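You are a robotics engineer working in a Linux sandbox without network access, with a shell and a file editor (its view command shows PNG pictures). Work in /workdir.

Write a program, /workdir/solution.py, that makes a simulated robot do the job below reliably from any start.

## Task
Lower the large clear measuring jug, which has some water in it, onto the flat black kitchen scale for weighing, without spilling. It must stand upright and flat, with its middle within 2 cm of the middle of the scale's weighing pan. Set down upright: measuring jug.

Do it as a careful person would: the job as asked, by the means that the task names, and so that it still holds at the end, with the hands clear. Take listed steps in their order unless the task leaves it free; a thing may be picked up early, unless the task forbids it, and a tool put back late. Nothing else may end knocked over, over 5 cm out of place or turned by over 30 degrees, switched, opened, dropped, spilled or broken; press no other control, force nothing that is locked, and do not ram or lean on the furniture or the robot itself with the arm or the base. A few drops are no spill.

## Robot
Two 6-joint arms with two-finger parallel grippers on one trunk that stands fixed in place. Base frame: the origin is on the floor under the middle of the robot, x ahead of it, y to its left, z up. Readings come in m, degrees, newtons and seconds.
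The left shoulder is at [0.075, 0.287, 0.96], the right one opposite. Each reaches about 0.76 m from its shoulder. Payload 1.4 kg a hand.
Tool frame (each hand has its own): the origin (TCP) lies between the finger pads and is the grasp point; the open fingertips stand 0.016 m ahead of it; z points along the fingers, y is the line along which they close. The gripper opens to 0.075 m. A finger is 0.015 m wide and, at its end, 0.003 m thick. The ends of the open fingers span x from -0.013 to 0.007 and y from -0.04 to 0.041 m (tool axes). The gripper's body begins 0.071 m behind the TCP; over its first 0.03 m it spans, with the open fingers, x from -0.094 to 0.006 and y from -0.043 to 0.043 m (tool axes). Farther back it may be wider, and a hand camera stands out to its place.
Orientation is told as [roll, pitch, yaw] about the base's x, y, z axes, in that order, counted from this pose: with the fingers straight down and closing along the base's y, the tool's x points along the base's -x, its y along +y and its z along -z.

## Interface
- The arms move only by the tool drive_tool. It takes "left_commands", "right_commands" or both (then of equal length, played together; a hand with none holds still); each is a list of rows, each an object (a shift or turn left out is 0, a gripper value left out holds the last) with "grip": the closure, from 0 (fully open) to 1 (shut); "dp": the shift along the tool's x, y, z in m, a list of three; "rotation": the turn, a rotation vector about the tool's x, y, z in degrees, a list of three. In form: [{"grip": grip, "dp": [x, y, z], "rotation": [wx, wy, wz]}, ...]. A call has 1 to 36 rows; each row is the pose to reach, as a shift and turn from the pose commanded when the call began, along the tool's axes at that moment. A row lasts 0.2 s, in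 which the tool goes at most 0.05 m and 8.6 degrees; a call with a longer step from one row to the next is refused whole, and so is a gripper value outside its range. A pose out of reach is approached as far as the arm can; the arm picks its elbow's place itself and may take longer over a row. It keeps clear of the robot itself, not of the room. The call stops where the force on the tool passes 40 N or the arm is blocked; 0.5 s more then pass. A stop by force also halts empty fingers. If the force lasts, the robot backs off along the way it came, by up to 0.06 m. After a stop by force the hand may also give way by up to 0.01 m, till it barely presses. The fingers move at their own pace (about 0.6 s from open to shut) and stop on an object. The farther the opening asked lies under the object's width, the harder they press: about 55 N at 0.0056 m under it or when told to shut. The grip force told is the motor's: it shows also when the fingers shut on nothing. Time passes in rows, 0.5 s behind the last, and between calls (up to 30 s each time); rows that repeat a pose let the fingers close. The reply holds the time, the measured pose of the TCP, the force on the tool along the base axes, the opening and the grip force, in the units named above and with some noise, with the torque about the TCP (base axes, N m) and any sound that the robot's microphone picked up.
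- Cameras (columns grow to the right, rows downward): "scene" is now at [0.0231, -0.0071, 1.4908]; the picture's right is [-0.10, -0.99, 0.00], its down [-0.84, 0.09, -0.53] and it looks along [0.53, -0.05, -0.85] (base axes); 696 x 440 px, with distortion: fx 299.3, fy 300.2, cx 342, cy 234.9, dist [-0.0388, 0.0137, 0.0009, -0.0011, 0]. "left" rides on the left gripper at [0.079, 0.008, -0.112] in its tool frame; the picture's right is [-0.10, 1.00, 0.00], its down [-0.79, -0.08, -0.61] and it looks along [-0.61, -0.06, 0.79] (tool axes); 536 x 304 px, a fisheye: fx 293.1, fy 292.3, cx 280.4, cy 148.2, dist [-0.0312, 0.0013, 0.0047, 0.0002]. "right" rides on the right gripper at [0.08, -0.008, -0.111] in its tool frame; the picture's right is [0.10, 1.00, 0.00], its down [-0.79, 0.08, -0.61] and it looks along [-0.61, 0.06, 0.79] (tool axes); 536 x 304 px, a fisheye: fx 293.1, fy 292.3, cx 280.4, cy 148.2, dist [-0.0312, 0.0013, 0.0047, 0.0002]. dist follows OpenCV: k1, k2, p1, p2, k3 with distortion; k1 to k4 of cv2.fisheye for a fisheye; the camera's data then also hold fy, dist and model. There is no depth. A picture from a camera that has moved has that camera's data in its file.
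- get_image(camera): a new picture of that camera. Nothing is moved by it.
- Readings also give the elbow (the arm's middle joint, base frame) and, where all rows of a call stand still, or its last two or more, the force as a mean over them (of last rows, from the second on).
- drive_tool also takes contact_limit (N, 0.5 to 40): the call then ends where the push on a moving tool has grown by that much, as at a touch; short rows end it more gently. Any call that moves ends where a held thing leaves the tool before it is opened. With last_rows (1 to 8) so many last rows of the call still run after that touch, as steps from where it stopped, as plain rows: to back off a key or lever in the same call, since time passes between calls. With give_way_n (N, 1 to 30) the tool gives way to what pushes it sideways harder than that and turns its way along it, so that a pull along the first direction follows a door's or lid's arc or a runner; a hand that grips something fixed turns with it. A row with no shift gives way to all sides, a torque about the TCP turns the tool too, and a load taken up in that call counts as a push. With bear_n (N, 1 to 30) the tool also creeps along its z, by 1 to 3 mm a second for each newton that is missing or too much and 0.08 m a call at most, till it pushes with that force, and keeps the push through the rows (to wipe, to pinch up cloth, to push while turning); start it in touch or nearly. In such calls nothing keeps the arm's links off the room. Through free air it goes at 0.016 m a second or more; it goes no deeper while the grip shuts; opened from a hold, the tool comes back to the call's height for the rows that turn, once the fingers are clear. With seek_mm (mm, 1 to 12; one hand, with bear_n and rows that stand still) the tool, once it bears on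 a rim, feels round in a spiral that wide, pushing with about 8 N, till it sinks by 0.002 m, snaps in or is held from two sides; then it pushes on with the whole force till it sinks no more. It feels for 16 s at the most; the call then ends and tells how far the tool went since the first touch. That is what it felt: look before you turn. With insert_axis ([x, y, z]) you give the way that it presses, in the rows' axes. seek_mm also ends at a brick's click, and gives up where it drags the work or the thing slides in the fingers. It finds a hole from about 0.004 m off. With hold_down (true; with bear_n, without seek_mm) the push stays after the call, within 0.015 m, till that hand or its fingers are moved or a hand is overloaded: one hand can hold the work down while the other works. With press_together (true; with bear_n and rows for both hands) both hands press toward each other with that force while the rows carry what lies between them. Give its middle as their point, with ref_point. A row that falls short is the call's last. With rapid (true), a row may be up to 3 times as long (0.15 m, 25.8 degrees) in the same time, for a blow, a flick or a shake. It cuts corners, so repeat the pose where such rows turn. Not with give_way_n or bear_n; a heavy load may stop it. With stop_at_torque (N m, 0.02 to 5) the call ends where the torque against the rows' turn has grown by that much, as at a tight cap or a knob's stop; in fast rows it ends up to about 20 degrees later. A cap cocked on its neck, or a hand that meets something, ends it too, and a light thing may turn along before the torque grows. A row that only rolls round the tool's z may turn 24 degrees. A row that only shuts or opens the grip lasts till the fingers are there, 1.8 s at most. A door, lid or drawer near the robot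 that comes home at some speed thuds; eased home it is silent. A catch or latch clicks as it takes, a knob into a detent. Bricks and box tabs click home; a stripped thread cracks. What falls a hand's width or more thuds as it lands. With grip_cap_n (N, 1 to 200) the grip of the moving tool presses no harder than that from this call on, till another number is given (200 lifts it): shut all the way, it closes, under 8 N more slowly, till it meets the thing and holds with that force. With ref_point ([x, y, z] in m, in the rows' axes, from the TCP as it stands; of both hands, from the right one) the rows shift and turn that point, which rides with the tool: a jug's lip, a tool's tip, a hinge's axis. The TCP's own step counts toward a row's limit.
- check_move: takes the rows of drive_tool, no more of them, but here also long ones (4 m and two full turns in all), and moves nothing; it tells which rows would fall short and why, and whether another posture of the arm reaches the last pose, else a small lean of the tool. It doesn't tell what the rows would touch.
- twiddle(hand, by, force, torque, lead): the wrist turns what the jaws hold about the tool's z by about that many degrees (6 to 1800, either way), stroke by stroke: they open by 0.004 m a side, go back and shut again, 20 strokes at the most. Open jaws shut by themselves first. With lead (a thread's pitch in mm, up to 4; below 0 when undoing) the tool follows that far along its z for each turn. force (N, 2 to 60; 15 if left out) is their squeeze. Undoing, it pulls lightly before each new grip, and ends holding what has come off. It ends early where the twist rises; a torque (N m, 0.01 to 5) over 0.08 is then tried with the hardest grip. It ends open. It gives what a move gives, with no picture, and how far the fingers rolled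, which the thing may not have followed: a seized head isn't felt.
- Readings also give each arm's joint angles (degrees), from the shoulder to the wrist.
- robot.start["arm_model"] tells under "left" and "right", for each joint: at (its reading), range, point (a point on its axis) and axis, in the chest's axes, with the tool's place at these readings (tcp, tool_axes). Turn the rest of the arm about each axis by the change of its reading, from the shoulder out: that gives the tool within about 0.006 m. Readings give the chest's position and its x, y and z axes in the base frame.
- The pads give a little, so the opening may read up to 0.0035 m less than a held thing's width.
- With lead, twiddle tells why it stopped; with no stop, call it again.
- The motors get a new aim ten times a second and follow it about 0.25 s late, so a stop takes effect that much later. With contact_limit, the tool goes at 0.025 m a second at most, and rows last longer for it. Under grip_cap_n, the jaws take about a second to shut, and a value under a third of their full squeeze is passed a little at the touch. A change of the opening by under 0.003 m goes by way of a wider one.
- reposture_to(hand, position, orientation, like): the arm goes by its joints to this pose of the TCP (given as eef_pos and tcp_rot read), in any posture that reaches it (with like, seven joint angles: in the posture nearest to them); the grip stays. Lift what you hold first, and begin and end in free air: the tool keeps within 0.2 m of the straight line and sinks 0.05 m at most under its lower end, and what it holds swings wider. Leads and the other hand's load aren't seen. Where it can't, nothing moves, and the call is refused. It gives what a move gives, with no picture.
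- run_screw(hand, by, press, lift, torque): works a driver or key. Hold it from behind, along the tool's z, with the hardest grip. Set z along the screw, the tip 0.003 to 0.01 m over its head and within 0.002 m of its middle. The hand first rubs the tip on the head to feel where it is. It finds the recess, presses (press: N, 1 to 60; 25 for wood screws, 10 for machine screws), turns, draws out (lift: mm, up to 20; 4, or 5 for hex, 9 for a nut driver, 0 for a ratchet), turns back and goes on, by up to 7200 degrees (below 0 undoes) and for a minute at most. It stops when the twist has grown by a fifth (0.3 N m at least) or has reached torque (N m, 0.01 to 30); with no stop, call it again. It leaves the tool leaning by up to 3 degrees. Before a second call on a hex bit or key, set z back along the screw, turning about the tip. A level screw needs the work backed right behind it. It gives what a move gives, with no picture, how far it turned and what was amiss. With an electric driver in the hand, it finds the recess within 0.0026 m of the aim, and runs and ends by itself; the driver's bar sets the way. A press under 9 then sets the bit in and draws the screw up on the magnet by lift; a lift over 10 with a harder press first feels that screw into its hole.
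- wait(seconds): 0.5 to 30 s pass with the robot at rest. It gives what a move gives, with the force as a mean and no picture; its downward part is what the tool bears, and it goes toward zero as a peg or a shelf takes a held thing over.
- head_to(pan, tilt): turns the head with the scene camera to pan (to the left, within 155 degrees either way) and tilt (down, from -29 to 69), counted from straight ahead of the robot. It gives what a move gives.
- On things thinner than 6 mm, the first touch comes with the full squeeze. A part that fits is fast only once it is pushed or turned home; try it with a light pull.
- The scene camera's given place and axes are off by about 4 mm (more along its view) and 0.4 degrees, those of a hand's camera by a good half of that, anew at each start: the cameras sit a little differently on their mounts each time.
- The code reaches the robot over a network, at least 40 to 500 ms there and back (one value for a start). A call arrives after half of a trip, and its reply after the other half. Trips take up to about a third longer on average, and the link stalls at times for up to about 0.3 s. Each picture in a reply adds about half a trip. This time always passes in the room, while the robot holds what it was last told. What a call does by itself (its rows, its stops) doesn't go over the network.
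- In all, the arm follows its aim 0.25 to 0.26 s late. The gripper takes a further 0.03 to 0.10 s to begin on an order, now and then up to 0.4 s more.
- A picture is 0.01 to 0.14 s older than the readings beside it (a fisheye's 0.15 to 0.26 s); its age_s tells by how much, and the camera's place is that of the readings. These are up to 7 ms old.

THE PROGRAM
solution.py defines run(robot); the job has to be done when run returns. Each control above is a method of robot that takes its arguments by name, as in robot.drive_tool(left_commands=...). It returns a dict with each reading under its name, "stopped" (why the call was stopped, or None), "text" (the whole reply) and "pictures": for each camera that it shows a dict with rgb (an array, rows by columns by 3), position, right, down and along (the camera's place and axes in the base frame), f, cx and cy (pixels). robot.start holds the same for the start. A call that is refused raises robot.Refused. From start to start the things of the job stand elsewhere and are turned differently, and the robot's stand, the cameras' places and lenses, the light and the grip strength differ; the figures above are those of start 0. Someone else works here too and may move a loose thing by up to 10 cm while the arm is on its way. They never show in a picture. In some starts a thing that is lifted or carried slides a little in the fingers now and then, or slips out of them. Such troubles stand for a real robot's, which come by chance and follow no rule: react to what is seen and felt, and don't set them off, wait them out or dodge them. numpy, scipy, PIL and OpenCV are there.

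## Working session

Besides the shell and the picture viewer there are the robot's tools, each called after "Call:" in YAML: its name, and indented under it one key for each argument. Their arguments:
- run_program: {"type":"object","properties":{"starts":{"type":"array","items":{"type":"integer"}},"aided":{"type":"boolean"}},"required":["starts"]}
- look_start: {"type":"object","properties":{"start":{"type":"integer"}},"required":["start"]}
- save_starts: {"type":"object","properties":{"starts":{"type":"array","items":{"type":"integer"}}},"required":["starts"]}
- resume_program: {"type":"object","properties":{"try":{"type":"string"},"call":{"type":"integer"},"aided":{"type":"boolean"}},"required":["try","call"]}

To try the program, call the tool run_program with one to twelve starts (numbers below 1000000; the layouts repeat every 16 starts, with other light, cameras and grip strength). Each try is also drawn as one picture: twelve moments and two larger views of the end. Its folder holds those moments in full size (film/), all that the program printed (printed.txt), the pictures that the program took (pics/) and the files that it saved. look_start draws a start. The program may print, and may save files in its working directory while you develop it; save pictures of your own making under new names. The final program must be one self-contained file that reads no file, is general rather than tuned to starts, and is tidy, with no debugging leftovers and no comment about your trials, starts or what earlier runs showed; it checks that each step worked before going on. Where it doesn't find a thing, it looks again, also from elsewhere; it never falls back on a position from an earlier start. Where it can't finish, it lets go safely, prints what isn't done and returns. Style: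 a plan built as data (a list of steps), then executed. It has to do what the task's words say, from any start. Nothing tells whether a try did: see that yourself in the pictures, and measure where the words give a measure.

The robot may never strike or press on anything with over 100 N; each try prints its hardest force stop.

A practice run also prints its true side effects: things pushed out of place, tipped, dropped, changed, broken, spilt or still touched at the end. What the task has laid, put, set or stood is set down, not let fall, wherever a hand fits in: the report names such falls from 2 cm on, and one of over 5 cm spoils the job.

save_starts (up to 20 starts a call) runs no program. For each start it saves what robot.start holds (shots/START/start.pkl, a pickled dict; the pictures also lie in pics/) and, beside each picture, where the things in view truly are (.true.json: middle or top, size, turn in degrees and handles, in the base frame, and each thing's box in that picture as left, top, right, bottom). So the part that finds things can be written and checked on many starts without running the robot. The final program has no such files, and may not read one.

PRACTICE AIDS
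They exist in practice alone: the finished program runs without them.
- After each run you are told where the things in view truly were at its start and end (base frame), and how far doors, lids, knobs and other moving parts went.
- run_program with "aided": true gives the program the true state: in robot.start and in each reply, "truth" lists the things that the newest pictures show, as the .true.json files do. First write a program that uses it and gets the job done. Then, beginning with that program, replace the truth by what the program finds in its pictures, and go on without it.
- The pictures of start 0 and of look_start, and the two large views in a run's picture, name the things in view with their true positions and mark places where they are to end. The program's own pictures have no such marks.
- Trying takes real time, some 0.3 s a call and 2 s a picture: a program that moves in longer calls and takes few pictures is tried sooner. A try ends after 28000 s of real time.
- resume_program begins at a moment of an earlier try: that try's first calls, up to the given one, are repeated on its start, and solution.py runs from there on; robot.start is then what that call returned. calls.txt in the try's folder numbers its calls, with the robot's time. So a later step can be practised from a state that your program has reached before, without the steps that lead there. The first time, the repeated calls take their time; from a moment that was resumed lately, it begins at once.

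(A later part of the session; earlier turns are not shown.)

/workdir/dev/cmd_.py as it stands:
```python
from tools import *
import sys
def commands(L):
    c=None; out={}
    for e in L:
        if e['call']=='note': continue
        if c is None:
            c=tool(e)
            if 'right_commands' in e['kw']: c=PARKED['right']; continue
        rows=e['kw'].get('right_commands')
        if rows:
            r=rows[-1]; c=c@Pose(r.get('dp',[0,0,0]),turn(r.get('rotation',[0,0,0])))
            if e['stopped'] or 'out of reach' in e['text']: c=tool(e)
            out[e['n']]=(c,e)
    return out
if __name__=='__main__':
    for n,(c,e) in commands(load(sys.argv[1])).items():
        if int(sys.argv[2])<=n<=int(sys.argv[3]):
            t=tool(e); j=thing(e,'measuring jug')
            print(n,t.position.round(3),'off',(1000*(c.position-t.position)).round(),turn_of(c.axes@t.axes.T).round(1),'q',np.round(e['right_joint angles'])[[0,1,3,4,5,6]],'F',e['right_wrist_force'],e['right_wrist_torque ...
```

```bash
cd /workdir/dev; wc -l p*.py wrap.py; cat p1_head.py p2_geom.py p4_arm.py
```

```text
   40 p1_head.py
   98 p2_geom.py
  225 p3_old.py
  274 p3_v2.py
  289 p3_vision.py
  131 p4_arm.py
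  114 p4_v1.py
  157 p5_inplane.py
  333 p5_job.py
  135 p5_side_draft.py
   34 wrap.py
 1830 total
"""Stand the measuring jug on the middle of the kitchen scale's pan.

The head camera finds jug and scale by fitting their outlines to its picture.
The right hand puts one finger through the handle and pinches it from the side,
so that the pads' faces, not their friction, keep the jug level. It carries the
jug just high enough to clear the scale and lowers it onto the pan.
"""

from collections import namedtuple
from contextlib import suppress

import cv2
import numpy as np
from scipy.spatial.transform import Rotation

UP = np.array([0.0, 0.0, 1.0])
TABLE_Z = 0.78
WORK_AREA = ((0.34, 0.92), (-0.62, 0.50))

# The jug's frame: origin in the middle of its foot, x toward the handle, z up.
JUG_HEIGHT = 0.145
FOOT_RADIUS = 0.0488
RIM_RADIUS = 0.0583
SPOUT_LENGTH = 0.0115
WATER_LEVEL = 0.042
WATER_RADIUS = 0.052
HANDLE_HALF_WIDTH = 0.0118
HANDLE_HALF_THICKNESS = 0.0055
HANDLE_SPINE = np.array(
    [(x, 0, 0.134) for x in (0.063, 0.068, 0.072)]
    + [(0.077 + 0.019 * np.sin(a), 0, 0.115 + 0.019 * np.cos(a)) for a in np.linspace(0, np.pi / 2, 5)]
    + list(np.linspace((0.0958, 0, 0.108), (0.0935, 0, 0.038), 11)))
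NUMBERED_MARKS = (0.0345, 0.0652, 0.094, 0.1208)  # heights of the red graduation
PLAIN_MARKS = (0.018, 0.050, 0.0795, 0.1075)
JUG_MIDDLES = np.array([(0, 0, 0), (0.0135, 0, 0)])  # of the body alone, and of the body with its handle

# The scale's frame: origin in the middle of its underside, x away from the display.
SCALE_HALF = np.array([0.110, 0.085])
SCALE_HEIGHT = 0.018
PAN_MIDDLE = np.array([0.018, 0.0, SCALE_HEIGHT])

# ---------------------------------------------------------------- geometry

def unit(v):
    return v / (np.linalg.norm(v, axis=-1, keepdims=True) + 1e-12)


def wrap(degrees):
    return (degrees + 180) % 360 - 180


def turn(rotation_vector):
    return Rotation.from_rotvec(rotation_vector, degrees=True).as_matrix()


def turn_of(matrix):
    return Rotation.from_matrix(matrix).as_rotvec(degrees=True)


def yaw_turn(degrees):
    return turn(np.multiply.outer(degrees, UP))


def grid(*axes):
    return np.stack(np.meshgrid(*axes, indexing="ij"), -1).reshape(-1, len(axes))


class Pose:
    """A rigid pose, or a batch of them along the first axis."""

    def __init__(self, position, axes=np.eye(3)):
        self.position = np.array(position, float)
        self.axes = np.array(axes, float)

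    def __matmul__(self, other):
        return Pose(self.at(other.position), self.axes @ other.axes)

    def __getitem__(self, index):
        return Pose(self.position[index], self.axes[index])

    def at(self, point):
        return self.position + np.einsum("...ij,...j->...i", self.axes, point)

    def inverse(self):
        return Pose(-np.einsum("...ji,...j->...i", self.axes, self.position), np.swapaxes(self.axes, -1, -2))

    def shifted(self, shift):
        return Pose(self.position + shift, self.axes)

    def toward(self, other, share):
        return Pose(self.position + share * (other.position - self.position),
                    turn(share * turn_of(other.axes @ self.axes.T)) @ self.axes)

    def distance(self, other):
        return np.linalg.norm(other.position - self.position, axis=-1)

    def angle(self, other):
        return np.linalg.norm(turn_of(other.axes @ self.axes.T), axis=-1)

    @property
    def yaw(self):
        return np.degrees(np.arctan2(self.axes[1, 0], self.axes[0, 0]))

    @property
    def tilt(self):
        return np.degrees(np.arccos(np.clip(self.axes[2, 2], -1, 1)))


def standing(places, z):
    """Upright poses at height z from rows of (x, y, yaw)."""
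    places = np.asarray(places, float)
    return Pose(places * [1, 1, 0] + np.multiply.outer(z, UP), yaw_turn(places[..., 2]))


def place_of(pose):
    return np.array([*pose.position[:2], pose.yaw])


def tool_pose(position, roll_pitch_yaw):
    return Pose(position, Rotation.from_euler("xyz", roll_pitch_yaw, degrees=True).as_matrix() * [-1, 1, -1])


def pointing(position, heading, dip):
    """A tool pose whose fingers point along a heading, dipped under the horizontal."""
    return tool_pose(position, [0, dip - 90, heading])


def maximise(score, guess, spread, rounds=12, samples=160):
    """Cross-entropy search; score maps rows of parameters to numbers."""
    random = np.random.default_rng(0)
    mean, covariance = np.array(guess, float), np.diag(np.square(spread))
    for _ in range(rounds):
        rows = random.multivariate_normal(mean, covariance, samples)
        steps = rows[np.argsort(-score(rows))[:samples // 8]] - mean
        covariance = 0.25 * covariance + 0.75 * steps.T @ steps / len(steps)
        mean = mean + steps.mean(0)
    return mean, float(score(mean[None])[0])


# ---------------------------------------------------------------- arm

class Setback(Exception):
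    """A step did not work out."""


class Arm:
    """One arm: where it is told to be, where it reads to be, and what it can reach."""

    OPEN = 0.075
    MAX_LEAD = 0.060  # a call that ends with the command farther ahead of the tool may count as blocked
    COMFORT = np.array([(10, 10), (8, 8), (0, 0), (25, 10), (22, 22), (22, 22), (22, 22)])  # degrees off joint ends

    def __init__(self, robot, side):
        self.robot, self.side = robot, side
        self.readings = robot.start
        self.model = {name: np.array(value, float) for name, value in robot.start["arm_model"][side].items()}
        self.chest = Pose(robot.start["chest position"], np.transpose(robot.start["chest axes"]))
        self.command = self.pose

    @property
    def pose(self):
        return tool_pose(self.readings[f"{self.side}_eef_pos"], self.readings[f"{self.side}_tcp_rot"])

    @property
    def lead(self):
        """How far the command lies beyond the tool; the soft joints make that a measure of the load."""
        return self.command.position - self.pose.position

    @property
    def headroom(self):
        """How much farther the command may rise ahead of the tool."""
        return np.sqrt(max(self.MAX_LEAD ** 2 - self.lead[:2] @ self.lead[:2], 0)) - self.lead[2]

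    @property
    def gap(self):
        return self.readings[f"{self.side}_finger_gap"]

    @property
    def squeeze(self):
        return self.readings[f"{self.side}_grip_force"]

    def _forward(self, angles):
        """The tool's pose at these joint angles, and its Jacobian."""
        link, axes, points = self.chest, [], []
        for axis, point, angle in zip(self.model["axis"], self.model["point"], angles - self.model["at"]):
            axes.append(link.axes @ axis)
            points.append(link.at(point))
            rotation = turn(axis * angle)
            link = link @ Pose(point - rotation @ point, rotation)
        tool = link @ Pose(self.model["tcp"], self.model["tool_axes"].T)
        return tool, np.hstack([np.cross(axes, tool.position - points), axes]).T

    def leeway(self, target, margins=COMFORT):
        """Degrees that the tightest joint has to spare at this pose; below 0 where it is out of easy reach."""
        low, high = self.model["range"].T
        weights = np.array([1, 1, 1, 0.2, 0.2, 0.2])
        angles = (low + high) / 2
        for _ in range(40):
            tool, jacobian = self._forward(angles)
            error = weights * np.r_[target.position - tool.position, np.radians(turn_of(target.axes @ tool.axes.T))]
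            if np.linalg.norm(error) < 5e-4:
                return (np.c_[angles - low, high - angles] - margins)[high > low].min()
            jacobian = weights[:, None] * jacobian
            step = np.degrees(jacobian.T @ np.linalg.solve(jacobian @ jacobian.T + 1e-4 * np.eye(6), error))
            angles = np.clip(angles + step * min(1, 20 / np.abs(step).max()), low, high)
        return -90.0

    def _drive(self, rows, aim):
        """Play rows that end at the aim; gives the reason if they were stopped.

        A stop moves the command to where the tool was then. A load has drawn it lower by the time it is read.
        """
        loaded, expected = self.lead[2] > 0.03, self.pose.shifted(aim.position - self.command.position)
        self.readings = self.robot.drive_tool(**{f"{self.side}_commands": rows})
        stopped = self.readings["stopped"]
        if not stopped and "out of reach" in self.readings["text"]:
            stopped = "the arm fell short of its aim"
        if stopped:
            aim = expected if loaded and "blocked" in stopped else self.pose
        self.command = aim
        return stopped

    def move(self, *path, speed=0.2, spin=35, rest=1):
        """Command the tool through the poses of a path (m/s, degrees/s), then hold still for some rows."""
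        poses = [self.command]
        for goal in path:
            start = poses[-1]
            count = max(1, int(np.ceil(5 * max(start.distance(goal) / speed, start.angle(goal) / spin))))
            poses += [start.toward(goal, (i + 1) / count) for i in range(count)]
        if any(self.leeway(pose, margins=0) < 0 for pose in poses[1:]):
            raise Setback("the way leads out of the arm's reach")
        poses = poses[1:] + poses[-1:] * rest
        for first in range(0, len(poses), 36):
            batch = poses[first:first + 36]
            steps = [self.command.inverse() @ pose for pose in batch]
            rows = [{"dp": step.position.tolist(), "rotation": turn_of(step.axes).tolist()} for step in steps]
            stopped = self._drive(rows, batch[-1])
            if stopped:
                raise Setback(stopped)

    def steer(self, target, rise=0.02, overshoot=0.0, **pace):
        """Shift the command by what the reading lacks to the target, which makes up for the sag of the joints.

        It goes up by rise at most. To break the joints' friction, the lead may briefly overshoot by a share.
        """
        now = self.pose
        shift = target.position - now.position
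        shift[2] = min(shift[2], rise)
        command = Pose(self.command.position + shift, target.axes @ now.axes.T @ self.command.axes)
        if np.hypot(*self.lead[:2]) > 0.05 or abs(self.lead[2]) > 0.09 or command.angle(target) > 20:
            raise Setback("the arm does not follow its command")
        peak = [now.toward(command, 1 + overshoot)] * 2 if overshoot else []
        self.move(*peak, command, **pace)

    def settle(self, target, tolerance=0.002, attempts=3, **pace):
        for _ in range(attempts):
            if self.pose.distance(target) < tolerance:
                break
            self.steer(target, **pace)

    def set_gap(self, gap, rows=1):
        """Open or close the fingers, spread over so many rows."""
        for _ in range(3):
            closures = np.clip(1 - np.linspace(self.gap, gap, rows + 1)[1:] / self.OPEN, 0, 1)
            stopped = self._drive([{"grip": closure} for closure in closures.tolist()], self.command)
            if not stopped:
                return
        raise Setback(stopped)
```

```bash
cd /workdir/dev; cat p5_job.py wrap.py mk.sh tr.py sm.py
```

```text
# ---------------------------------------------------------------- the job

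PARKED = {"left": pointing([0.22, 0.45, 1.03], 0, 90), "right": pointing([0.34, -0.45, 1.03], 10, 55)}
HEAD_ANGLES = ((-3, 51), (-18, 56), (12, 48), (-3, 40), (-3, 64))
ATTEMPTS = 7

# Heights of the jug's foot over the table.
CLEAR_HEIGHT = SCALE_HEIGHT + 0.012
CARRY_HEIGHT = SCALE_HEIGHT + 0.020

CENTRED = 0.017
ENTRY_GAP = 0.031
HANDLE_GAPS = (0.006, 0.014)
EMPTY_GAP = 0.002

SAFE_HEIGHT = 0.195  # of the hand, to pass over the jug
LOOK = pointing([0.09, -0.075, 0.095], 90, 34)  # in the jug's frame: where the hand camera sees all of it

# Slack for sight_jug: at first sight, from nearby, and with the handle between the pads.
FIRST_SLACK = np.array([0.010, 0.010, 0.010, 3.5, 3.5, 3.5])
NEAR_SLACK = np.array([0.005, 0.005, 0.005, 2.0, 2.0, 2.0])
GRIP_SLACK = np.array([0.002, 0.003, 0.002, 1.5, 1.0, 1.5])


def grip(dip, back=0.0):
    """In the jug's frame: one finger through the handle and the other outside it, or that far back from there.

    The fingers widen upward, so the more they dip, the lower they must pass under the handle's top.
    """
    return pointing([0.096, -0.003 - back, 0.107 - 0.0017 * dip], 90, dip)


class Job:
    """The steps of the job, and what the robot knows between them."""

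    def __init__(self, robot):
        self.robot = robot
        self.arm, self.idle_arm = Arm(robot, "right"), Arm(robot, "left")
        self.scale = self.jug = None  # as the head camera sees them
        self.sighted = None  # the jug as the hand camera sees it, in terms of the arm's readings
        self.dip = self.final_yaw = None
        self.gripped = self.in_hand = None  # the jug in the tool's frame: when gripped, and when last seen
        self.in_handle = self.holding = self.done = False

    # ---- looking

    def picture(self, camera):
        return View(self.robot.get_image(camera=camera)["pictures"][camera])

    def sight(self, expected, slack):
        view = self.picture(self.arm.side)
        view.hide_gripper(self.arm.pose, self.arm.gap)
        return sight_jug(view, self.arm.pose, expected, slack)

    def sight_standing(self, slack):
        seen = self.sight(self.sighted, slack) or self.sight(self.sighted, 1.5 * slack)
        if seen is None:
            raise Setback("the hand camera does not see the jug where it should be")
        self.sighted = seen

    def glance(self, expected, aloft=False):
        """Keep up with the scale, and give the jug's pose if the head camera sees it near the expected one."""
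        view = self.picture("scene")
        scale = find_scale(view, self.scale)
        if scale is not None and (scale.distance(self.scale) > 0.005 or scale.angle(self.scale) > 3):
            note('scale moved', scale.position - self.scale.position)
            self.scale = scale
            self.final_yaw = self.best_yaw(self.dip)[0]
        view.mark_scale(self.scale)
        return follow_jug(view, expected, aloft)

    def confirm_jug(self):
        seen = self.glance(self.jug)
        if seen is None or seen.distance(self.jug) > 0.008:
            raise Setback("the jug is no longer where it was")

    def check_hold(self):
        """Feel that the jug is still held, and see where it is."""
        if self.arm.gap < HANDLE_GAPS[0]:
            raise Setback("the jug is slipping out of the fingers")
        unslid = self.arm.pose @ self.gripped
        seen = self.glance(unslid, aloft=True)
        if seen is not None:
            self.jug, self.in_hand = seen, self.arm.pose.inverse() @ seen
            note('held', jug=seen)
        if seen is None or seen.distance(unslid) > 0.035:
            raise Setback("the jug has slid too far in the fingers")

    # ---- reckoning

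    def over_scale(self, points):
        """How far points lie within the scale's outline; below 0 outside it."""
        beyond = np.abs(self.scale.inverse().at(points)[..., :2]) - SCALE_HALF
        return -np.linalg.norm(np.maximum(beyond, 0), axis=-1) - np.minimum(beyond.max(-1), 0)

    def support(self, places):
        return TABLE_Z + SCALE_HEIGHT * (self.over_scale(places * [1, 1, 0]) > 0)

    def on_pan(self, yaw):
        return Pose(self.scale.at(PAN_MIDDLE), yaw_turn(yaw)) @ Pose(-JUG_MIDDLES.mean(0))

    def hand_for(self, jug, height):
        """The hand's pose that holds the jug upright at this place, its foot that high over the table."""
        return standing(place_of(jug), TABLE_Z + height) @ self.in_hand.inverse()

    def best_yaw(self, dip):
        """The jug's turn on the pan that suits the arm best, with the leeway that it leaves."""
        yaws = self.jug.yaw + np.arange(-20, 41, 10)
        leeways = np.array([self.arm.leeway(self.on_pan(yaw).shifted(0.07 * UP) @ grip(dip - 4, -0.015))
                            for yaw in yaws])
        best = np.argmax(np.minimum(leeways, 10) - 0.05 * np.abs(wrap(yaws + 80)))
        return yaws[best], leeways[best]

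    # ---- steps

    def stand_back(self):
        """From whatever state: stand the jug down, leave its handle and take both hands out of the way."""
        if self.holding:
            self.put_aside()
        if self.in_handle:
            self.let_go()
        homeward = self.arm.command.toward(PARKED[self.arm.side], 0.15)
        climb = TABLE_Z + SAFE_HEIGHT - homeward.position[2]
        if climb > 0:
            self.arm.move(homeward.shifted(climb * UP), rest=0)
        for arm in (self.arm, self.idle_arm):
            if arm.command.distance(PARKED[arm.side]) > 0.01:
                arm.move(PARKED[arm.side])

    def survey(self):
        """Find scale and jug in one picture, so that the camera's own error cancels between them."""
        for pan, tilt in HEAD_ANGLES:
            self.robot.head_to(pan=pan, tilt=tilt)
            view = self.picture("scene")
            scale = find_scale(view, self.scale)
            if scale is None:
                continue
            self.scale = scale
            view.mark_scale(scale)
            self.jug = find_jug(view, self.support)
            if self.jug is not None:
                misses = np.linalg.norm(self.jug.at(JUG_MIDDLES) - self.scale.at(PAN_MIDDLE), axis=1)
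                note('misses', misses)
                self.done = misses.max() < CENTRED
                return
        raise Setback("the jug and the scale are not both in sight")

    def choose_grip(self):
        """Dip the fingers so that the arm reaches jug and pan; failing that, the jug goes there in stages."""
        def merit(dip):
            pick, place = self.arm.leeway(self.jug @ grip(dip, 0.035)), self.best_yaw(dip)[1]
            return min(10, pick + 5, max(place, 0)) + 0.2 * np.clip(place, -15, 0) - 0.2 * abs(dip - 16)

        self.dip = max(range(10, 32, 3), key=merit)
        self.final_yaw = self.best_yaw(self.dip)[0]
        note('dip', self.dip, 'yaw', self.final_yaw, merit(self.dip))
        if self.arm.leeway(self.jug @ grip(self.dip), margins=0) < 0:
            raise Setback("the jug's handle is out of reach")

    def approach(self):
        self.arm.set_gap(Arm.OPEN)
        above = pointing([0.11, -0.075, SAFE_HEIGHT], 90, self.dip + 10)
        for station in (above, above.toward(LOOK, 0.5), LOOK):
            self.arm.move(self.jug @ station, speed=0.15)
            self.confirm_jug()
        self.sighted = self.jug
        self.sight_standing(FIRST_SLACK)
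        self.arm.set_gap(ENTRY_GAP)
        self.arm.move(self.sighted @ grip(self.dip, 0.035).shifted(0.004 * UP), speed=0.06, rest=2)

    def enter_handle(self):
        for _ in range(4):
            self.sight_standing(NEAR_SLACK)
            entry = self.sighted @ grip(self.dip, 0.031)
            miss = (self.arm.pose.position - entry.position) @ self.sighted.axes
            note('entry miss', miss)
            if np.all(np.abs(miss) < (0.004, 0.01, 0.005)):
                break
            self.arm.settle(entry, speed=0.03)
        else:
            raise Setback("the fingers do not line up with the handle")
        self.in_handle = True
        self.arm.steer(self.sighted @ grip(self.dip, 0.012), speed=0.03)
        self.arm.settle(self.sighted @ grip(self.dip), speed=0.02)
        self.sight_standing(GRIP_SLACK)
        miss = (self.sighted.inverse() @ self.arm.pose).position - grip(self.dip).position
        note('grip miss', miss)
        if np.any(np.abs(miss) > (0.009, 0.006, 0.012)):
            raise Setback("the handle is not between the pads")

    def pinch_handle(self):
        self.arm.set_gap(0.008, rows=5)
        self.arm.set_gap(0)
        if not HANDLE_GAPS[0] < self.arm.gap < HANDLE_GAPS[1]:
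            raise Setback("the fingers did not shut on the handle")
        self.jug = self.glance(self.jug) or self.jug
        self.gripped = self.in_hand = self.arm.pose.inverse() @ self.jug
        self.holding = True

    def hoist(self):
        """Take the weight bit by bit, keeping the jug level; past the arm's safe lead, finish in one go."""
        target = self.hand_for(self.arm.pose @ self.in_hand, CARRY_HEIGHT)
        for _ in range(20):
            if target.position[2] - self.arm.pose.position[2] < CARRY_HEIGHT - CLEAR_HEIGHT:
                return
            if self.arm.gap < HANDLE_GAPS[0]:
                break
            headroom = self.arm.headroom
            self.arm.steer(target, rise=min(headroom, 0.008) if headroom > 0.002 else 0.025,
                           overshoot=0.3 if headroom < 0.014 else 0, speed=0.025, spin=8, rest=0)
        raise Setback("the jug does not come up")

    def lift(self):
        self.hoist()
        self.check_hold()

    def carry(self):
        """Go in short stretches, looking after each, and pass the scale's edge only when high enough."""
        for _ in range(24):
            here = standing(place_of(self.jug), TABLE_Z + SCALE_HEIGHT)
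            goal = self.on_pan(self.final_yaw)
            if here.distance(goal) < 0.004:
                return
            ahead = here.toward(goal, min(1, 0.05 / here.distance(goal)))
            past_edge = self.over_scale(here.position) > FOOT_RADIUS / 2
            at_edge = not past_edge and self.over_scale(ahead.position) > -FOOT_RADIUS - 0.015
            if at_edge and self.jug.position[2] < TABLE_Z + CLEAR_HEIGHT - 0.002:
                self.lift()
            else:
                self.arm.steer(self.hand_for(ahead, CLEAR_HEIGHT if past_edge else CARRY_HEIGHT),
                               rise=min(0.006, self.arm.headroom), speed=0.05, spin=12)
                self.check_hold()
        raise Setback("the jug does not get over the pan")

    def lower(self):
        """Sink to what is under the jug, then ease the arm until it bears none of the weight."""
        jug = self.arm.pose @ self.in_hand
        target = self.hand_for(jug, self.support(jug.position) - TABLE_Z)
        loaded = self.arm.lead[2]
        for _ in range(12):
            drop = self.arm.pose.position[2] - target.position[2]
            if drop < 0.003 or self.arm.lead[2] < max(loaded - 0.025, 0.005):
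                break
            self.arm.steer(target.shifted((drop - 0.008) * UP), speed=0.02, spin=8, rest=0)
        for _ in range(14):
            share = min(1, 0.015 / max(self.arm.lead[2], 1e-3))
            self.arm.move(self.arm.command.toward(self.arm.pose.shifted(-0.003 * UP), share), speed=0.025, rest=0)
            if share == 1 and self.arm.lead[2] < 0.003:
                self.holding = False
                return
        raise Setback("the jug does not come to rest")

    def leave_edge(self):
        """Bring the held jug wholly over the table or wholly over the scale, whichever is nearer."""
        for _ in range(8):
            jug = self.arm.pose @ self.in_hand
            depth = self.over_scale(jug.position)
            if not -FOOT_RADIUS - 0.012 < depth < FOOT_RADIUS / 2:
                return
            ways = ring(np.arange(16) * np.pi / 8, 0.025, 0)
            way = ways[np.argmax(np.sign(depth) * self.over_scale(jug.position + ways))]
            self.hoist()
            self.arm.steer(self.hand_for(jug.shifted(way), CARRY_HEIGHT), rise=0.006, speed=0.04, spin=12)

    def put_aside(self):
        """Stand the jug down where it is, unless it has left the fingers."""
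        if self.arm.gap > EMPTY_GAP:
            with suppress(Setback):
                self.leave_edge()
            self.lower()
        self.holding = False

    def let_go(self):
        if self.arm.gap < EMPTY_GAP:
            self.arm.set_gap(0.004)
        elif self.arm.gap < 0.02:
            self.arm.set_gap(0.016, rows=4)
            self.arm.set_gap(ENTRY_GAP)
            if self.arm.gap < 0.02:
                raise Setback("the fingers do not open")
        backward = -unit(self.arm.pose.axes[:, 2] * [1, 1, 0])
        self.arm.move(self.arm.pose.shifted(0.035 * backward), speed=0.04, rest=0)
        self.in_handle = False
        self.arm.move(self.arm.command.shifted(0.03 * backward + 0.02 * UP) @ Pose(np.zeros(3), turn([0, 8, 0])),
                      speed=0.08, rest=0)

    def verify(self):
        self.survey()
        if not self.done:
            raise Setback("the jug is not on the middle of the pan")


Step = namedtuple("Step", "purpose action")

PLAN = [
    Step("clear the head camera's view", Job.stand_back),
    Step("find the scale and the jug", Job.survey),
    Step("choose the grip", Job.choose_grip),
    Step("bring the hand up to the handle", Job.approach),
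    Step("put a finger through the handle", Job.enter_handle),
    Step("pinch the handle", Job.pinch_handle),
    Step("lift the jug", Job.lift),
    Step("carry the jug over the pan", Job.carry),
    Step("lower the jug onto the pan", Job.lower),
    Step("let go of the handle", Job.let_go),
    Step("take the hands clear", Job.stand_back),
    Step("check that the jug stands on the middle of the pan", Job.verify),
]


def execute(job, plan):
    """Take the steps in their order until the job is done or one of them fails."""
    for step in plan:
        note('==', step.purpose)
        try:
            step.action(job)
        except (Setback, job.robot.Refused) as trouble:
            print(f"Could not {step.purpose}: {trouble}")
            return
        if job.done:
            return


def run(robot):
    job = Job(robot)
    for _ in range(ATTEMPTS):
        execute(job, PLAN)
        if job.done:
            print("Done: the jug stands on the middle of the scale's pan.")
            return
    execute(job, [Step("let go and stand back", Job.stand_back)])
    print("Not done: the jug is not seen standing on the middle of the scale's pan.")


# ---- development logging
import pickle as _pk
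np.set_printoptions(precision=4, suppress=True, linewidth=200)
LOG = []
def note(*a, **k):
    print('   #', *[round(float(x), 3) if isinstance(x, (float, np.floating)) else x for x in a])
    LOG.append(dict(call='note', args=[x for x in a if not isinstance(x, Pose)], **{n: (v.position, v.axes) for n, v in k.items() if isinstance(v, Pose)}))
class _Spy:
    def __init__(s, r): s._r = r; s.start = r.start; s.Refused = r.Refused; s.last = r.start; s.n = 0
    def __getattr__(s, name):
        def f(**k):
            r = getattr(s._r, name)(**k); s.n += 1
            if 'time' in r: s.last = r
            l = s.last
            e = {a: b for a, b in l.items() if a not in ('pictures', 'text', 'arm_model')}; e.update({a: b for a, b in r.items()}); e.update(call=name, kw=k, n=s.n); LOG.append(e)
            j = [t for t in r.get('truth') or [] if t['name'] == 'measuring jug']
            j = (j[0]['centre'], j[0]['yaw'], j[0]['tilt']) if j else ''
            h = 'left' if 'left_commands' in k else 'right'
            snd = [x for x in r['text'].split('\n') if 'sound' in x or 'heard' in x]
            if name in ('drive_tool', 'wait'): print(' ', s.n, h[0], l['time'], l[h + '_eef_pos'], l[h + '_tcp_rot'], 'F', l[h + '_wrist_force'], 'g', l[h + '_finger_gap'], l[h + '_grip_force'], j, r['stopped'] or '', *snd)
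            else: print(' ', s.n, name, *k.values())
            return r
        return f
_run = run
def run(robot):
    import io, contextlib, traceback
    out = io.StringIO()
    with contextlib.redirect_stdout(out):
        try: _run(_Spy(robot))
        except Exception: print('CRASH', traceback.format_exc().replace('\n  ', '\n'))
    open('trace.txt', 'w').write(out.getvalue()); _pk.dump(LOG, open('log.pkl', 'wb'))
    print('\n'.join(l for l in out.getvalue().split('\n') if l[:1] not in ' ='))
cd /workdir/dev
cat p1_head.py p2_geom.py p3_vision.py p4_arm.py p5_job.py $1 wrap.py > sol.py; cp sol.py ../solution.py; python3 -c "import sol"
from cmd_ import *
import sys
L=load(sys.argv[1]); a=int(sys.argv[2]); b=int(sys.argv[3]) if len(sys.argv)>3 else 999
C=commands(L); n=0; tj=None
I=lambda v,k=1:' '.join(str(int(round(x*k))) for x in v)
for e in L:
    n=e.get('n',n); tj=truejug(e) or tj
    if not a<=n<=b: continue
    if e['call']=='note':
        if e['args'][0]=='find_scale': continue
        if e['args'][0]=='held':
            J=Pose(*e['jug']); m=np.array([0.0135,0,0.0722])
            print('  # held',I(J.position,1000),'tilt %.1f'%J.tilt,*(('err',I(J.at(m)-tj.at(m),1000)) if tj else ())); continue
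        print('  #',*[I(x,1000) if isinstance(x,np.ndarray) and abs(x).max()<0.2 else I(x) if isinstance(x,np.ndarray) and e['args'][0] in('sight','slide') else np.round(x,3 if isinstance(x,np.ndarray) else 2) if isinstance(x,(np.ndarray,float)) else x for x in e['args']],sep=' ')
    elif n in C and e['call']=='drive_tool':
        c=C[n][0]; t=tool(e); j=thing(e,'measuring jug')
        print(n,I(t.position,1000),'d%.0f'%np.degrees(np.arcsin(-t.axes[2,2])),'|off',I(c.position-t.position,1000),',',I(turn_of(c.axes@t.axes.T)),'|g',round(e['right_finger_gap']*1000,1),'|jug',*((I(j['centre'],1000),int(j['yaw']),j['tilt']) if j else ()),(e['stopped'] or '')[:60],*[x for x in e['text'].split('\n') if 'sound' in x or 'heard' in x])
from cmd_ import *
import os
I=lambda v,k=1000:' '.join(f'{x*k:.0f}' for x in v)
for run in sorted(os.listdir('../runs')):
    if run[:3] not in sys.argv[1:]: continue
    L=load(run); J=[(e,thing(e,'measuring jug')) for e in L if thing(e,'measuring jug')]; N=[e['args'] for e in L if e['call']=='note']
    P=[thing(e,'kitchen scale pan')['top'] for e in L if thing(e,'kitchen scale pan')]
    q=lambda name,i:[float(a[i]) for a in N if a[0]==name] or [0]
    out=f"{run} dip {[int(x) for x in q('dip',1)]} "
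    if J:
        t=truejug(J[-1][0]); out+=f"miss {I((t.at(JUG_MIDDLES.mean(0))-P[-1])[:2])} worst {I([np.linalg.norm((t.at(JUG_MIDDLES)-P[-1])[:,:2],axis=1).max()])} | pan moved {I(np.subtract(P[-1],P[0])[:2])} zmax {max(j['centre'][2] for e,j in J)*1000-852:.0f} tilt {max(j['tilt'] for e,j in J)} "
    C=commands(L); out+=f"| seen {I([a for a in N if a[0]=='misses'][-1][1])} lead {max(c.distance(tool(e)) for c,e in C.values())*1000:.0f} | q scale {min(q('find_scale',2)):.2f} jug {min(q('find_jug',2)):.2f} {min(q('find_jug',3)):.2f} fol {min(q('follow',2)):.2f} marks {min(q('sight',3)):.2f} hdl {min(q('sight',5)):.2f} gm {[I(a[1]) for a in N if a[0]=='grip miss']}"
    print(out)
```

```bash
cd /workdir/dev; cat p3_vision.py; cat tools.py ed.py
```

```text
# ---------------------------------------------------------------- vision

# An edge that runs anticlockwise round a thing as the camera sees it, with the darker side within.
# A clear one bounds clear plastic, which darkens a light backdrop but lightens a dark one.
Curve = namedtuple("Curve", "points clear faint", defaults=(True, False))


class View:
    """One picture with its camera model."""

    def __init__(self, picture):
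        self.rgb = np.asarray(picture["rgb"], np.float32)
        self.position = np.array(picture["position"], float)
        self.axes = np.array([picture[name] for name in ("right", "down", "along")], float)
        self.focal = np.array([picture["f"], picture.get("fy", picture["f"])])
        self.centre = np.array([picture["cx"], picture["cy"]])
        self.distortion = np.array(picture.get("dist", np.zeros(5)), float)
        self.fisheye = picture.get("model") == "fisheye"
        self.grey = self.rgb.mean(2)
        self.visible = np.ones_like(self.grey)
        self.backdrop = np.ones_like(self.grey)
        self._maps = {}

    def project(self, points):
        x, y, z = np.moveaxis((points - self.position) @ self.axes.T, -1, 0)
        k = self.distortion
        if self.fisheye:
            radius = np.hypot(x, y) + 1e-9
            angle = np.arctan2(radius, z)
            gain = angle * np.polyval([*k[3::-1], 1], angle ** 2) / radius
            u, v = x * gain, y * gain
        else:
            x, y = x / np.maximum(z, 0.05), y / np.maximum(z, 0.05)
            square = x * x + y * y
            gain = np.polyval([k[4], k[1], k[0], 1], square)
            u = x * gain + 2 * k[2] * x * y + k[3] * (square + 2 * x * x)
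            v = y * gain + 2 * k[3] * x * y + k[2] * (square + 2 * y * y)
        return np.stack([u, v], -1) * self.focal + self.centre

    def pixels(self, poses, points):
        """Where points of a thing appear, for each of a batch of its poses."""
        return self.project(poses.position[:, None] + points @ np.swapaxes(poses.axes, -1, -2))

    @staticmethod
    def sample(image, pixels):
        return cv2.remap(image, pixels.astype(np.float32), None, cv2.INTER_LINEAR)

    def paint(self, image, solid, value, border=1):
        hull = cv2.convexHull(np.round(self.project(solid)).astype(np.int32))
        cv2.fillConvexPoly(image, hull, value)
        cv2.polylines(image, [hull], True, 0, border)

    def hide_gripper(self, tool, gap):
        """Leave out what the gripper covers in its own camera's picture."""
        tip = grid((-0.007, 0.007), (0, 0.003), (0.016,))
        root = grid((-0.06, 0.007), (0, 0.033), (-0.058,))
        finger = np.vstack([tip, root]) + [0, gap / 2, 0]
        body = grid((-0.094, 0.006), (-0.05, 0.05), (-0.1, -0.06))
        for solid in (finger, finger * [1, -1, 1], body):
            self.paint(self.visible, tool.at(solid), 0, border=8)

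    def mark_scale(self, scale):
        """Note where the black scale is the backdrop."""
        self.paint(self.backdrop, scale.at(grid(*np.outer(SCALE_HALF, (-1, 1)), (0.005, SCALE_HEIGHT))), -1, border=4)
        self._maps.clear()

    def edges(self, blur, clear, faint):
        """Gradients toward the inside of things, scaled by the local contrast.

        On the table that is the darker, less red side. On the black scale only brightness tells.
        With faint, strong edges on the table count for little: a single clear wall never makes them.
        """
        if (blur, clear, faint) not in self._maps:
            log_rgb = np.log(cv2.GaussianBlur(self.rgb, (0, 0), blur) + 12)

            def gradient(mix, floor, faint):
                down, right = np.gradient(log_rgb @ np.float32(mix) * blur / floor)
                energy = 1 + cv2.GaussianBlur(right ** 2 + down ** 2, (0, 0), 2 * blur)[..., None]
                return np.dstack([right, down]) / (energy / 2 if faint else np.sqrt(energy))

            darker, greener = ((-0.6, -0.4, 0), 0.02), ((-1, 0.8, 0.2), 0.011)
            on_table = gradient(*darker, faint) + gradient(*greener, faint)
            on_scale = gradient(*darker, False) * (-1.5 if clear else 1.5)
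            backdrop = (self.backdrop * self.visible)[..., None]
            self._maps[blur, clear, faint] = np.float32(on_table * (backdrop > 0) + on_scale * (backdrop < 0))
        return self._maps[blur, clear, faint]

    def red_print(self, blur):
        """Up to 1 on small things that are redder than their surroundings."""
        if blur not in self._maps:
            red = np.log(cv2.GaussianBlur(self.rgb, (0, 0), 0.7) + 12) @ np.float32([1, -1.7, 0.7])
            red = np.maximum(red - cv2.GaussianBlur(red, (0, 0), 12) - 0.04, 0) * self.visible
            self._maps[blur] = np.tanh(cv2.GaussianBlur(red, (0, 0), blur) * blur / 0.25)
        return self._maps[blur]

    def match(self, poses, outline, blur):
        """Mean edge strength along the curves of an outline, for each of a batch of poses."""
        strengths = []
        for curve in outline:
            pixels = self.pixels(poses, curve.points)
            along, middles = unit(np.diff(pixels, axis=1)), (pixels[:, 1:] + pixels[:, :-1]) / 2
            edge = self.sample(self.edges(blur, curve.clear, curve.faint), middles)
            strengths.append(edge[..., 0] * along[..., 1] - edge[..., 1] * along[..., 0])
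        return np.hstack(strengths).mean(1)


def ring(angle, radius, z):
    return np.stack(np.broadcast_arrays(radius * np.cos(angle), radius * np.sin(angle), z), -1)


def wall_radius(z):
    return FOOT_RADIUS + (RIM_RADIUS - FOOT_RADIUS) * z / JUG_HEIGHT


def outlook(eye):
    """The bearing of each eye from the jug's axis, and how far round the wall it sees to either side."""
    graze = np.arccos(np.clip(wall_radius(eye[:, 2:]) / np.hypot(eye[:, :1], eye[:, 1:2]), -1, 1))
    return np.arctan2(eye[:, 1:2], eye[:, :1]), graze


def water(eye):
    bearing, graze = outlook(eye)
    sweep = np.linspace(-1, 1, 19)
    near, far = ring(np.array([bearing + graze * sweep, bearing + np.pi + (np.pi - graze) * sweep]),
                     WATER_RADIUS, WATER_LEVEL)
    return [Curve(near, clear=False), Curve(far)]


def foot(eye):
    bearing, graze = outlook(eye)
    return [Curve(ring(bearing + graze * np.linspace(-1, 1, 17), FOOT_RADIUS, 0.002))]


def walls(eye):
    bearing, graze = outlook(eye)
    heights = np.linspace(0.004, JUG_HEIGHT - 0.01, 19)
    return [Curve(ring(bearing + side * graze, wall_radius(heights), heights)[:, ::side]) for side in (1, -1)]


def rim(eye):
    bearing, graze = outlook(eye)
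    sweep = np.linspace(-1, 1, 19)
    arcs = np.array([bearing + np.pi + (np.pi - graze) * sweep, bearing - graze * sweep])
    spout = SPOUT_LENGTH * np.exp(-((arcs % (2 * np.pi) - np.pi) / 0.3) ** 2)
    return [Curve(arc, faint=True) for arc in ring(arcs, RIM_RADIUS + spout, JUG_HEIGHT)]


def handle(eye):
    """The two edges of the handle, a bent bar of oval section."""
    across = np.array([0.0, 1.0, 0.0])
    face = np.cross(unit(np.gradient(HANDLE_SPINE, axis=0)), across)
    ray = eye[:, None] - HANDLE_SPINE
    mix = unit(np.stack([HANDLE_HALF_WIDTH * (ray * face).sum(-1), -HANDLE_HALF_THICKNESS * ray[..., 1]], -1))
    edge = HANDLE_HALF_WIDTH * mix[..., :1] * across + HANDLE_HALF_THICKNESS * mix[..., 1:] * face
    return [Curve((HANDLE_SPINE + edge)[:, ::-1], faint=True), Curve(HANDLE_SPINE - edge, faint=True)]


BODY = (water, foot, walls, rim)
PROFILE = (foot, walls, rim, handle)


def jug_match(view, jugs, blur, parts):
    """How well a batch of jug poses explains the picture, going by these parts of the jug."""
    eye = jugs.inverse().at(view.position)
    return view.match(jugs, [curve for part in parts for curve in part(eye)], blur)


def marks_match(view, jugs, blur):
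    """How red the picture is where a batch of jug poses puts the graduation."""
    ticks = np.r_[-113:-96:2, -92:-80:2.2]
    degrees, z = np.vstack([grid(ticks, NUMBERED_MARKS), grid(ticks[:5], PLAIN_MARKS)]).T
    marks = ring(np.radians(degrees), wall_radius(z) + 0.001, z)
    return view.sample(view.red_print(blur), view.pixels(jugs, marks)).mean(1)


def best_apart(rows, scores, count, apart):
    """The best rows whose first two columns lie apart from each other."""
    chosen = []
    while len(chosen) < count and len(rows):
        chosen.append(rows[np.argmax(scores)])
        keep = np.linalg.norm(rows[:, :2] - chosen[-1][:2], axis=1) > apart
        rows, scores = rows[keep], scores[keep]
    return chosen


def in_chunks(score, rows):
    return np.concatenate([score(rows[i:i + 4000]) for i in range(0, len(rows), 4000)])


def work_area(step):
    return grid(*(np.arange(low, high, step) for low, high in WORK_AREA), (0,))


def find_jug(view, support):
    """The standing jug's pose in a head picture, or None; support gives the height under places."""
    def score(blur, parts=BODY + (handle,)):
        return lambda places: jug_match(view, standing(places, support(places)), blur, parts)

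    places = work_area(0.006)
    seeds = best_apart(places, in_chunks(score(2, BODY), places), 4, 0.02)
    place, body = max((maximise(score(1, BODY), seed, [0.004, 0.004, 0], 6) for seed in seeds),
                      key=lambda fit: fit[1])
    places = place + grid((0,), (0,), np.arange(-180, 180, 1.0))
    place, _ = maximise(score(1), places[np.argmax(score(1)(places))], [0.001, 0.001, 2])
    body, bar = (score(1, parts)(place[None])[0] for parts in (BODY, [handle]))
    note('find_jug', place, body, bar)
    return standing(place, support(place)) if body > 0.8 and bar > 0.35 else None


def follow_jug(view, expected, aloft=False):
    """The jug's pose in a head picture if it is near the expected one, else None; the handle may be hidden.

    One picture cannot tell nearer from lower. For a jug that is held aloft, most of the difference is put down
    to its height, as the arm bends under it and it slides downward in the fingers.
    """
    outward = unit((expected.position - view.position) * [1, 1, 0])
    ways = np.array([np.cross(UP, outward), (0.35 * outward + 0.8 * UP) if aloft else outward])

    def score(rows):
        return jug_match(view, Pose(rows @ ways, yaw_turn(np.zeros(len(rows)))) @ expected, 1, BODY)

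    rows = grid(*[np.arange(-0.048, 0.049, 0.003)] * 2)
    row, quality = maximise(score, rows[np.argmax(score(rows))], [0.002, 0.002], 6)
    note('follow', row @ ways, quality)
    return expected.shifted(row @ ways) if quality > 0.55 else None


def sight_jug(view, tool, expected, slack):
    """The jug's pose as the hand camera sees it, or None.

    slack tells how far it may well lie off the expected one: along the tool's axes (m), then about them (degrees).
    """
    def jugs(rows):
        return tool @ Pose(rows[:, :3], turn(rows[:, 3:])) @ tool.inverse() @ expected

    def score(blur):
        def rate(rows):
            poses, surprise = jugs(rows), ((rows / slack) ** 2).sum(1)
            return jug_match(view, poses, blur, PROFILE) + marks_match(view, poses, blur) - 0.012 * surprise
        return rate

    rows = np.random.default_rng(0).normal(0, slack, (8000, 6))
    fits = []
    for row in rows[np.argsort(-in_chunks(score(3), rows))[:3]]:
        for blur, share in ((3, 0.4), (2, 0.25), (1.2, 0.15)):
            row, value = maximise(score(blur), row, share * slack, samples=240)
        fits.append((value, row))
    row = max(fits, key=lambda fit: fit[0])[1]
    jug = jugs(row[None])
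    note('sight', row[:3], row[3:], marks_match(view, jug, 1.2)[0], jug_match(view, jug, 1.2, [walls])[0], jug_match(view, jug, 1.2, [handle])[0], jug=jug[0], expected=expected, tool=tool)
    return jug[0] if marks_match(view, jug, 1.2)[0] > 0.13 and jug_match(view, jug, 1.2, [handle])[0] > 0.35 else None


def scale_match(view, scales, blur):
    """How well a batch of scale poses explains the picture: far sides show their top edge, near ones their foot."""
    eye = scales.inverse().at(view.position)
    outline = []
    for outward in np.array([(1, 0), (0, 1), (-1, 0), (0, -1)]):
        along = np.array([-outward[1], outward[0]])
        edge = outward * (SCALE_HALF - 0.002) + np.outer(np.linspace(-1, 1, 13), along * (SCALE_HALF - 0.02))
        near = (eye[:, :2] - outward * SCALE_HALF) @ outward > 0
        z = np.where(near, 0.008, SCALE_HEIGHT - 0.003)[:, None]
        outline.append(Curve(np.stack(np.broadcast_arrays(edge[:, 0], edge[:, 1], z), -1), False))
    return view.match(scales, outline, blur)


def find_scale(view, before):
    """The scale's pose in a head picture, or None. Its front is told by its pose before, else by its display."""
    def score(blur):
        return lambda places: scale_match(view, standing(places, TABLE_Z), blur)

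    def greys(places, patch):
        return view.sample(view.grey, view.pixels(standing(places, TABLE_Z), patch))

    places = work_area(0.012)
    around = np.percentile(greys(places, ring(np.arange(12) * np.pi / 6, 0.065, SCALE_HEIGHT)), 35, axis=1)
    dark = places[(around > 0) & (around < 0.6 * np.median(around))]
    if not len(dark):
        return None
    places = (dark[:, None] + grid((0,), (0,), np.arange(-90, 90, 7.5))).reshape(-1, 3)
    seeds = best_apart(places, in_chunks(score(3), places), 3, 0.03)
    place, _ = max((maximise(score(2), seed, [0.006, 0.006, 4], 8) for seed in seeds), key=lambda fit: fit[1])
    place, quality = maximise(score(1), place, [0.002, 0.002, 1])
    both_ways = np.array([place, place + [0, 0, 180]])
    display = grid(np.linspace(-0.095, -0.08, 4), np.linspace(-0.027, 0.027, 9), (SCALE_HEIGHT,))
    fits = greys(both_ways, display).mean(1) if before is None else -np.abs(wrap(both_ways[:, 2] - before.yaw))
    note('find_scale', place, quality, fits)
    return standing(both_ways[np.argmax(fits)], TABLE_Z) if quality > 1.45 else None
from sol import *
import sol, pickle, glob, json
def load(run): return pickle.load(open(f'/workdir/runs/{run}/log.pkl','rb'))
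def thing(r,n):
    return next((t for t in r.get('truth') or [] if t['name']==n),None)
def truejug(r):
    j=thing(r,'measuring jug')
    if not j: return None
    R=yaw_turn(j['yaw']); return Pose(np.array(j['centre'])-R[:,0]*0.0135-[0,0,0.0722],R)
def tool(e): return tool_pose(e['right_eef_pos'],e['right_tcp_rot'])
def view(e):
    (c,p),=e['pictures'].items(); v=View(p)
    if c=='right': v.hide_gripper(tool(e),e['right_finger_gap'])
    return v
def draw(v,jug,k=4,size=110,lines=True,gain=1):
    J=Pose(jug.position[None],jug.axes[None]); eye=J.inverse().at(v.position)
    P=np.concatenate([v.pixels(J,c.points)[0] for f in BODY+(handle,) for c in f(eye)]); o=(P.min(0)+P.max(0))/2-size/2
    im=cv2.warpAffine(v.rgb,np.float32([[k,0,-o[0]*k],[0,k,-o[1]*k]]),(round(size*k),)*2,flags=cv2.INTER_CUBIC)
    if gain!=1: im=(im-np.median(im))*gain+128
    im=im.clip(0,255).astype('u1')
    if lines:
        for q in P: cv2.circle(im,tuple(np.round((q-o)*k).astype(int)),1,(255,0,0),-1)
    return im[::-1,::-1].copy() if v.fisheye else im
def sheet(ims,cols,name='/workdir/pics/z.png'):
    ims=list(ims)+[ims[0]*0]*(-len(ims)%cols)
    cv2.imwrite(name,np.vstack([np.hstack(ims[i:i+cols]) for i in range(0,len(ims),cols)])[...,::-1])
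def call(L,n): return next(e for e in L if e.get('n')==n)
def sub(f,a,b):
    s=open(f).read(); assert s.count(a)==1,(f,a[:60],s.count(a)); open(f,'w').write(s.replace(a,b))
def between(f,a,z,b):
    s=open(f).read(); i=s.index(a); j=s.index(z,i) if z else len(s); open(f,'w').write(s[:i]+b+s[j:])
```

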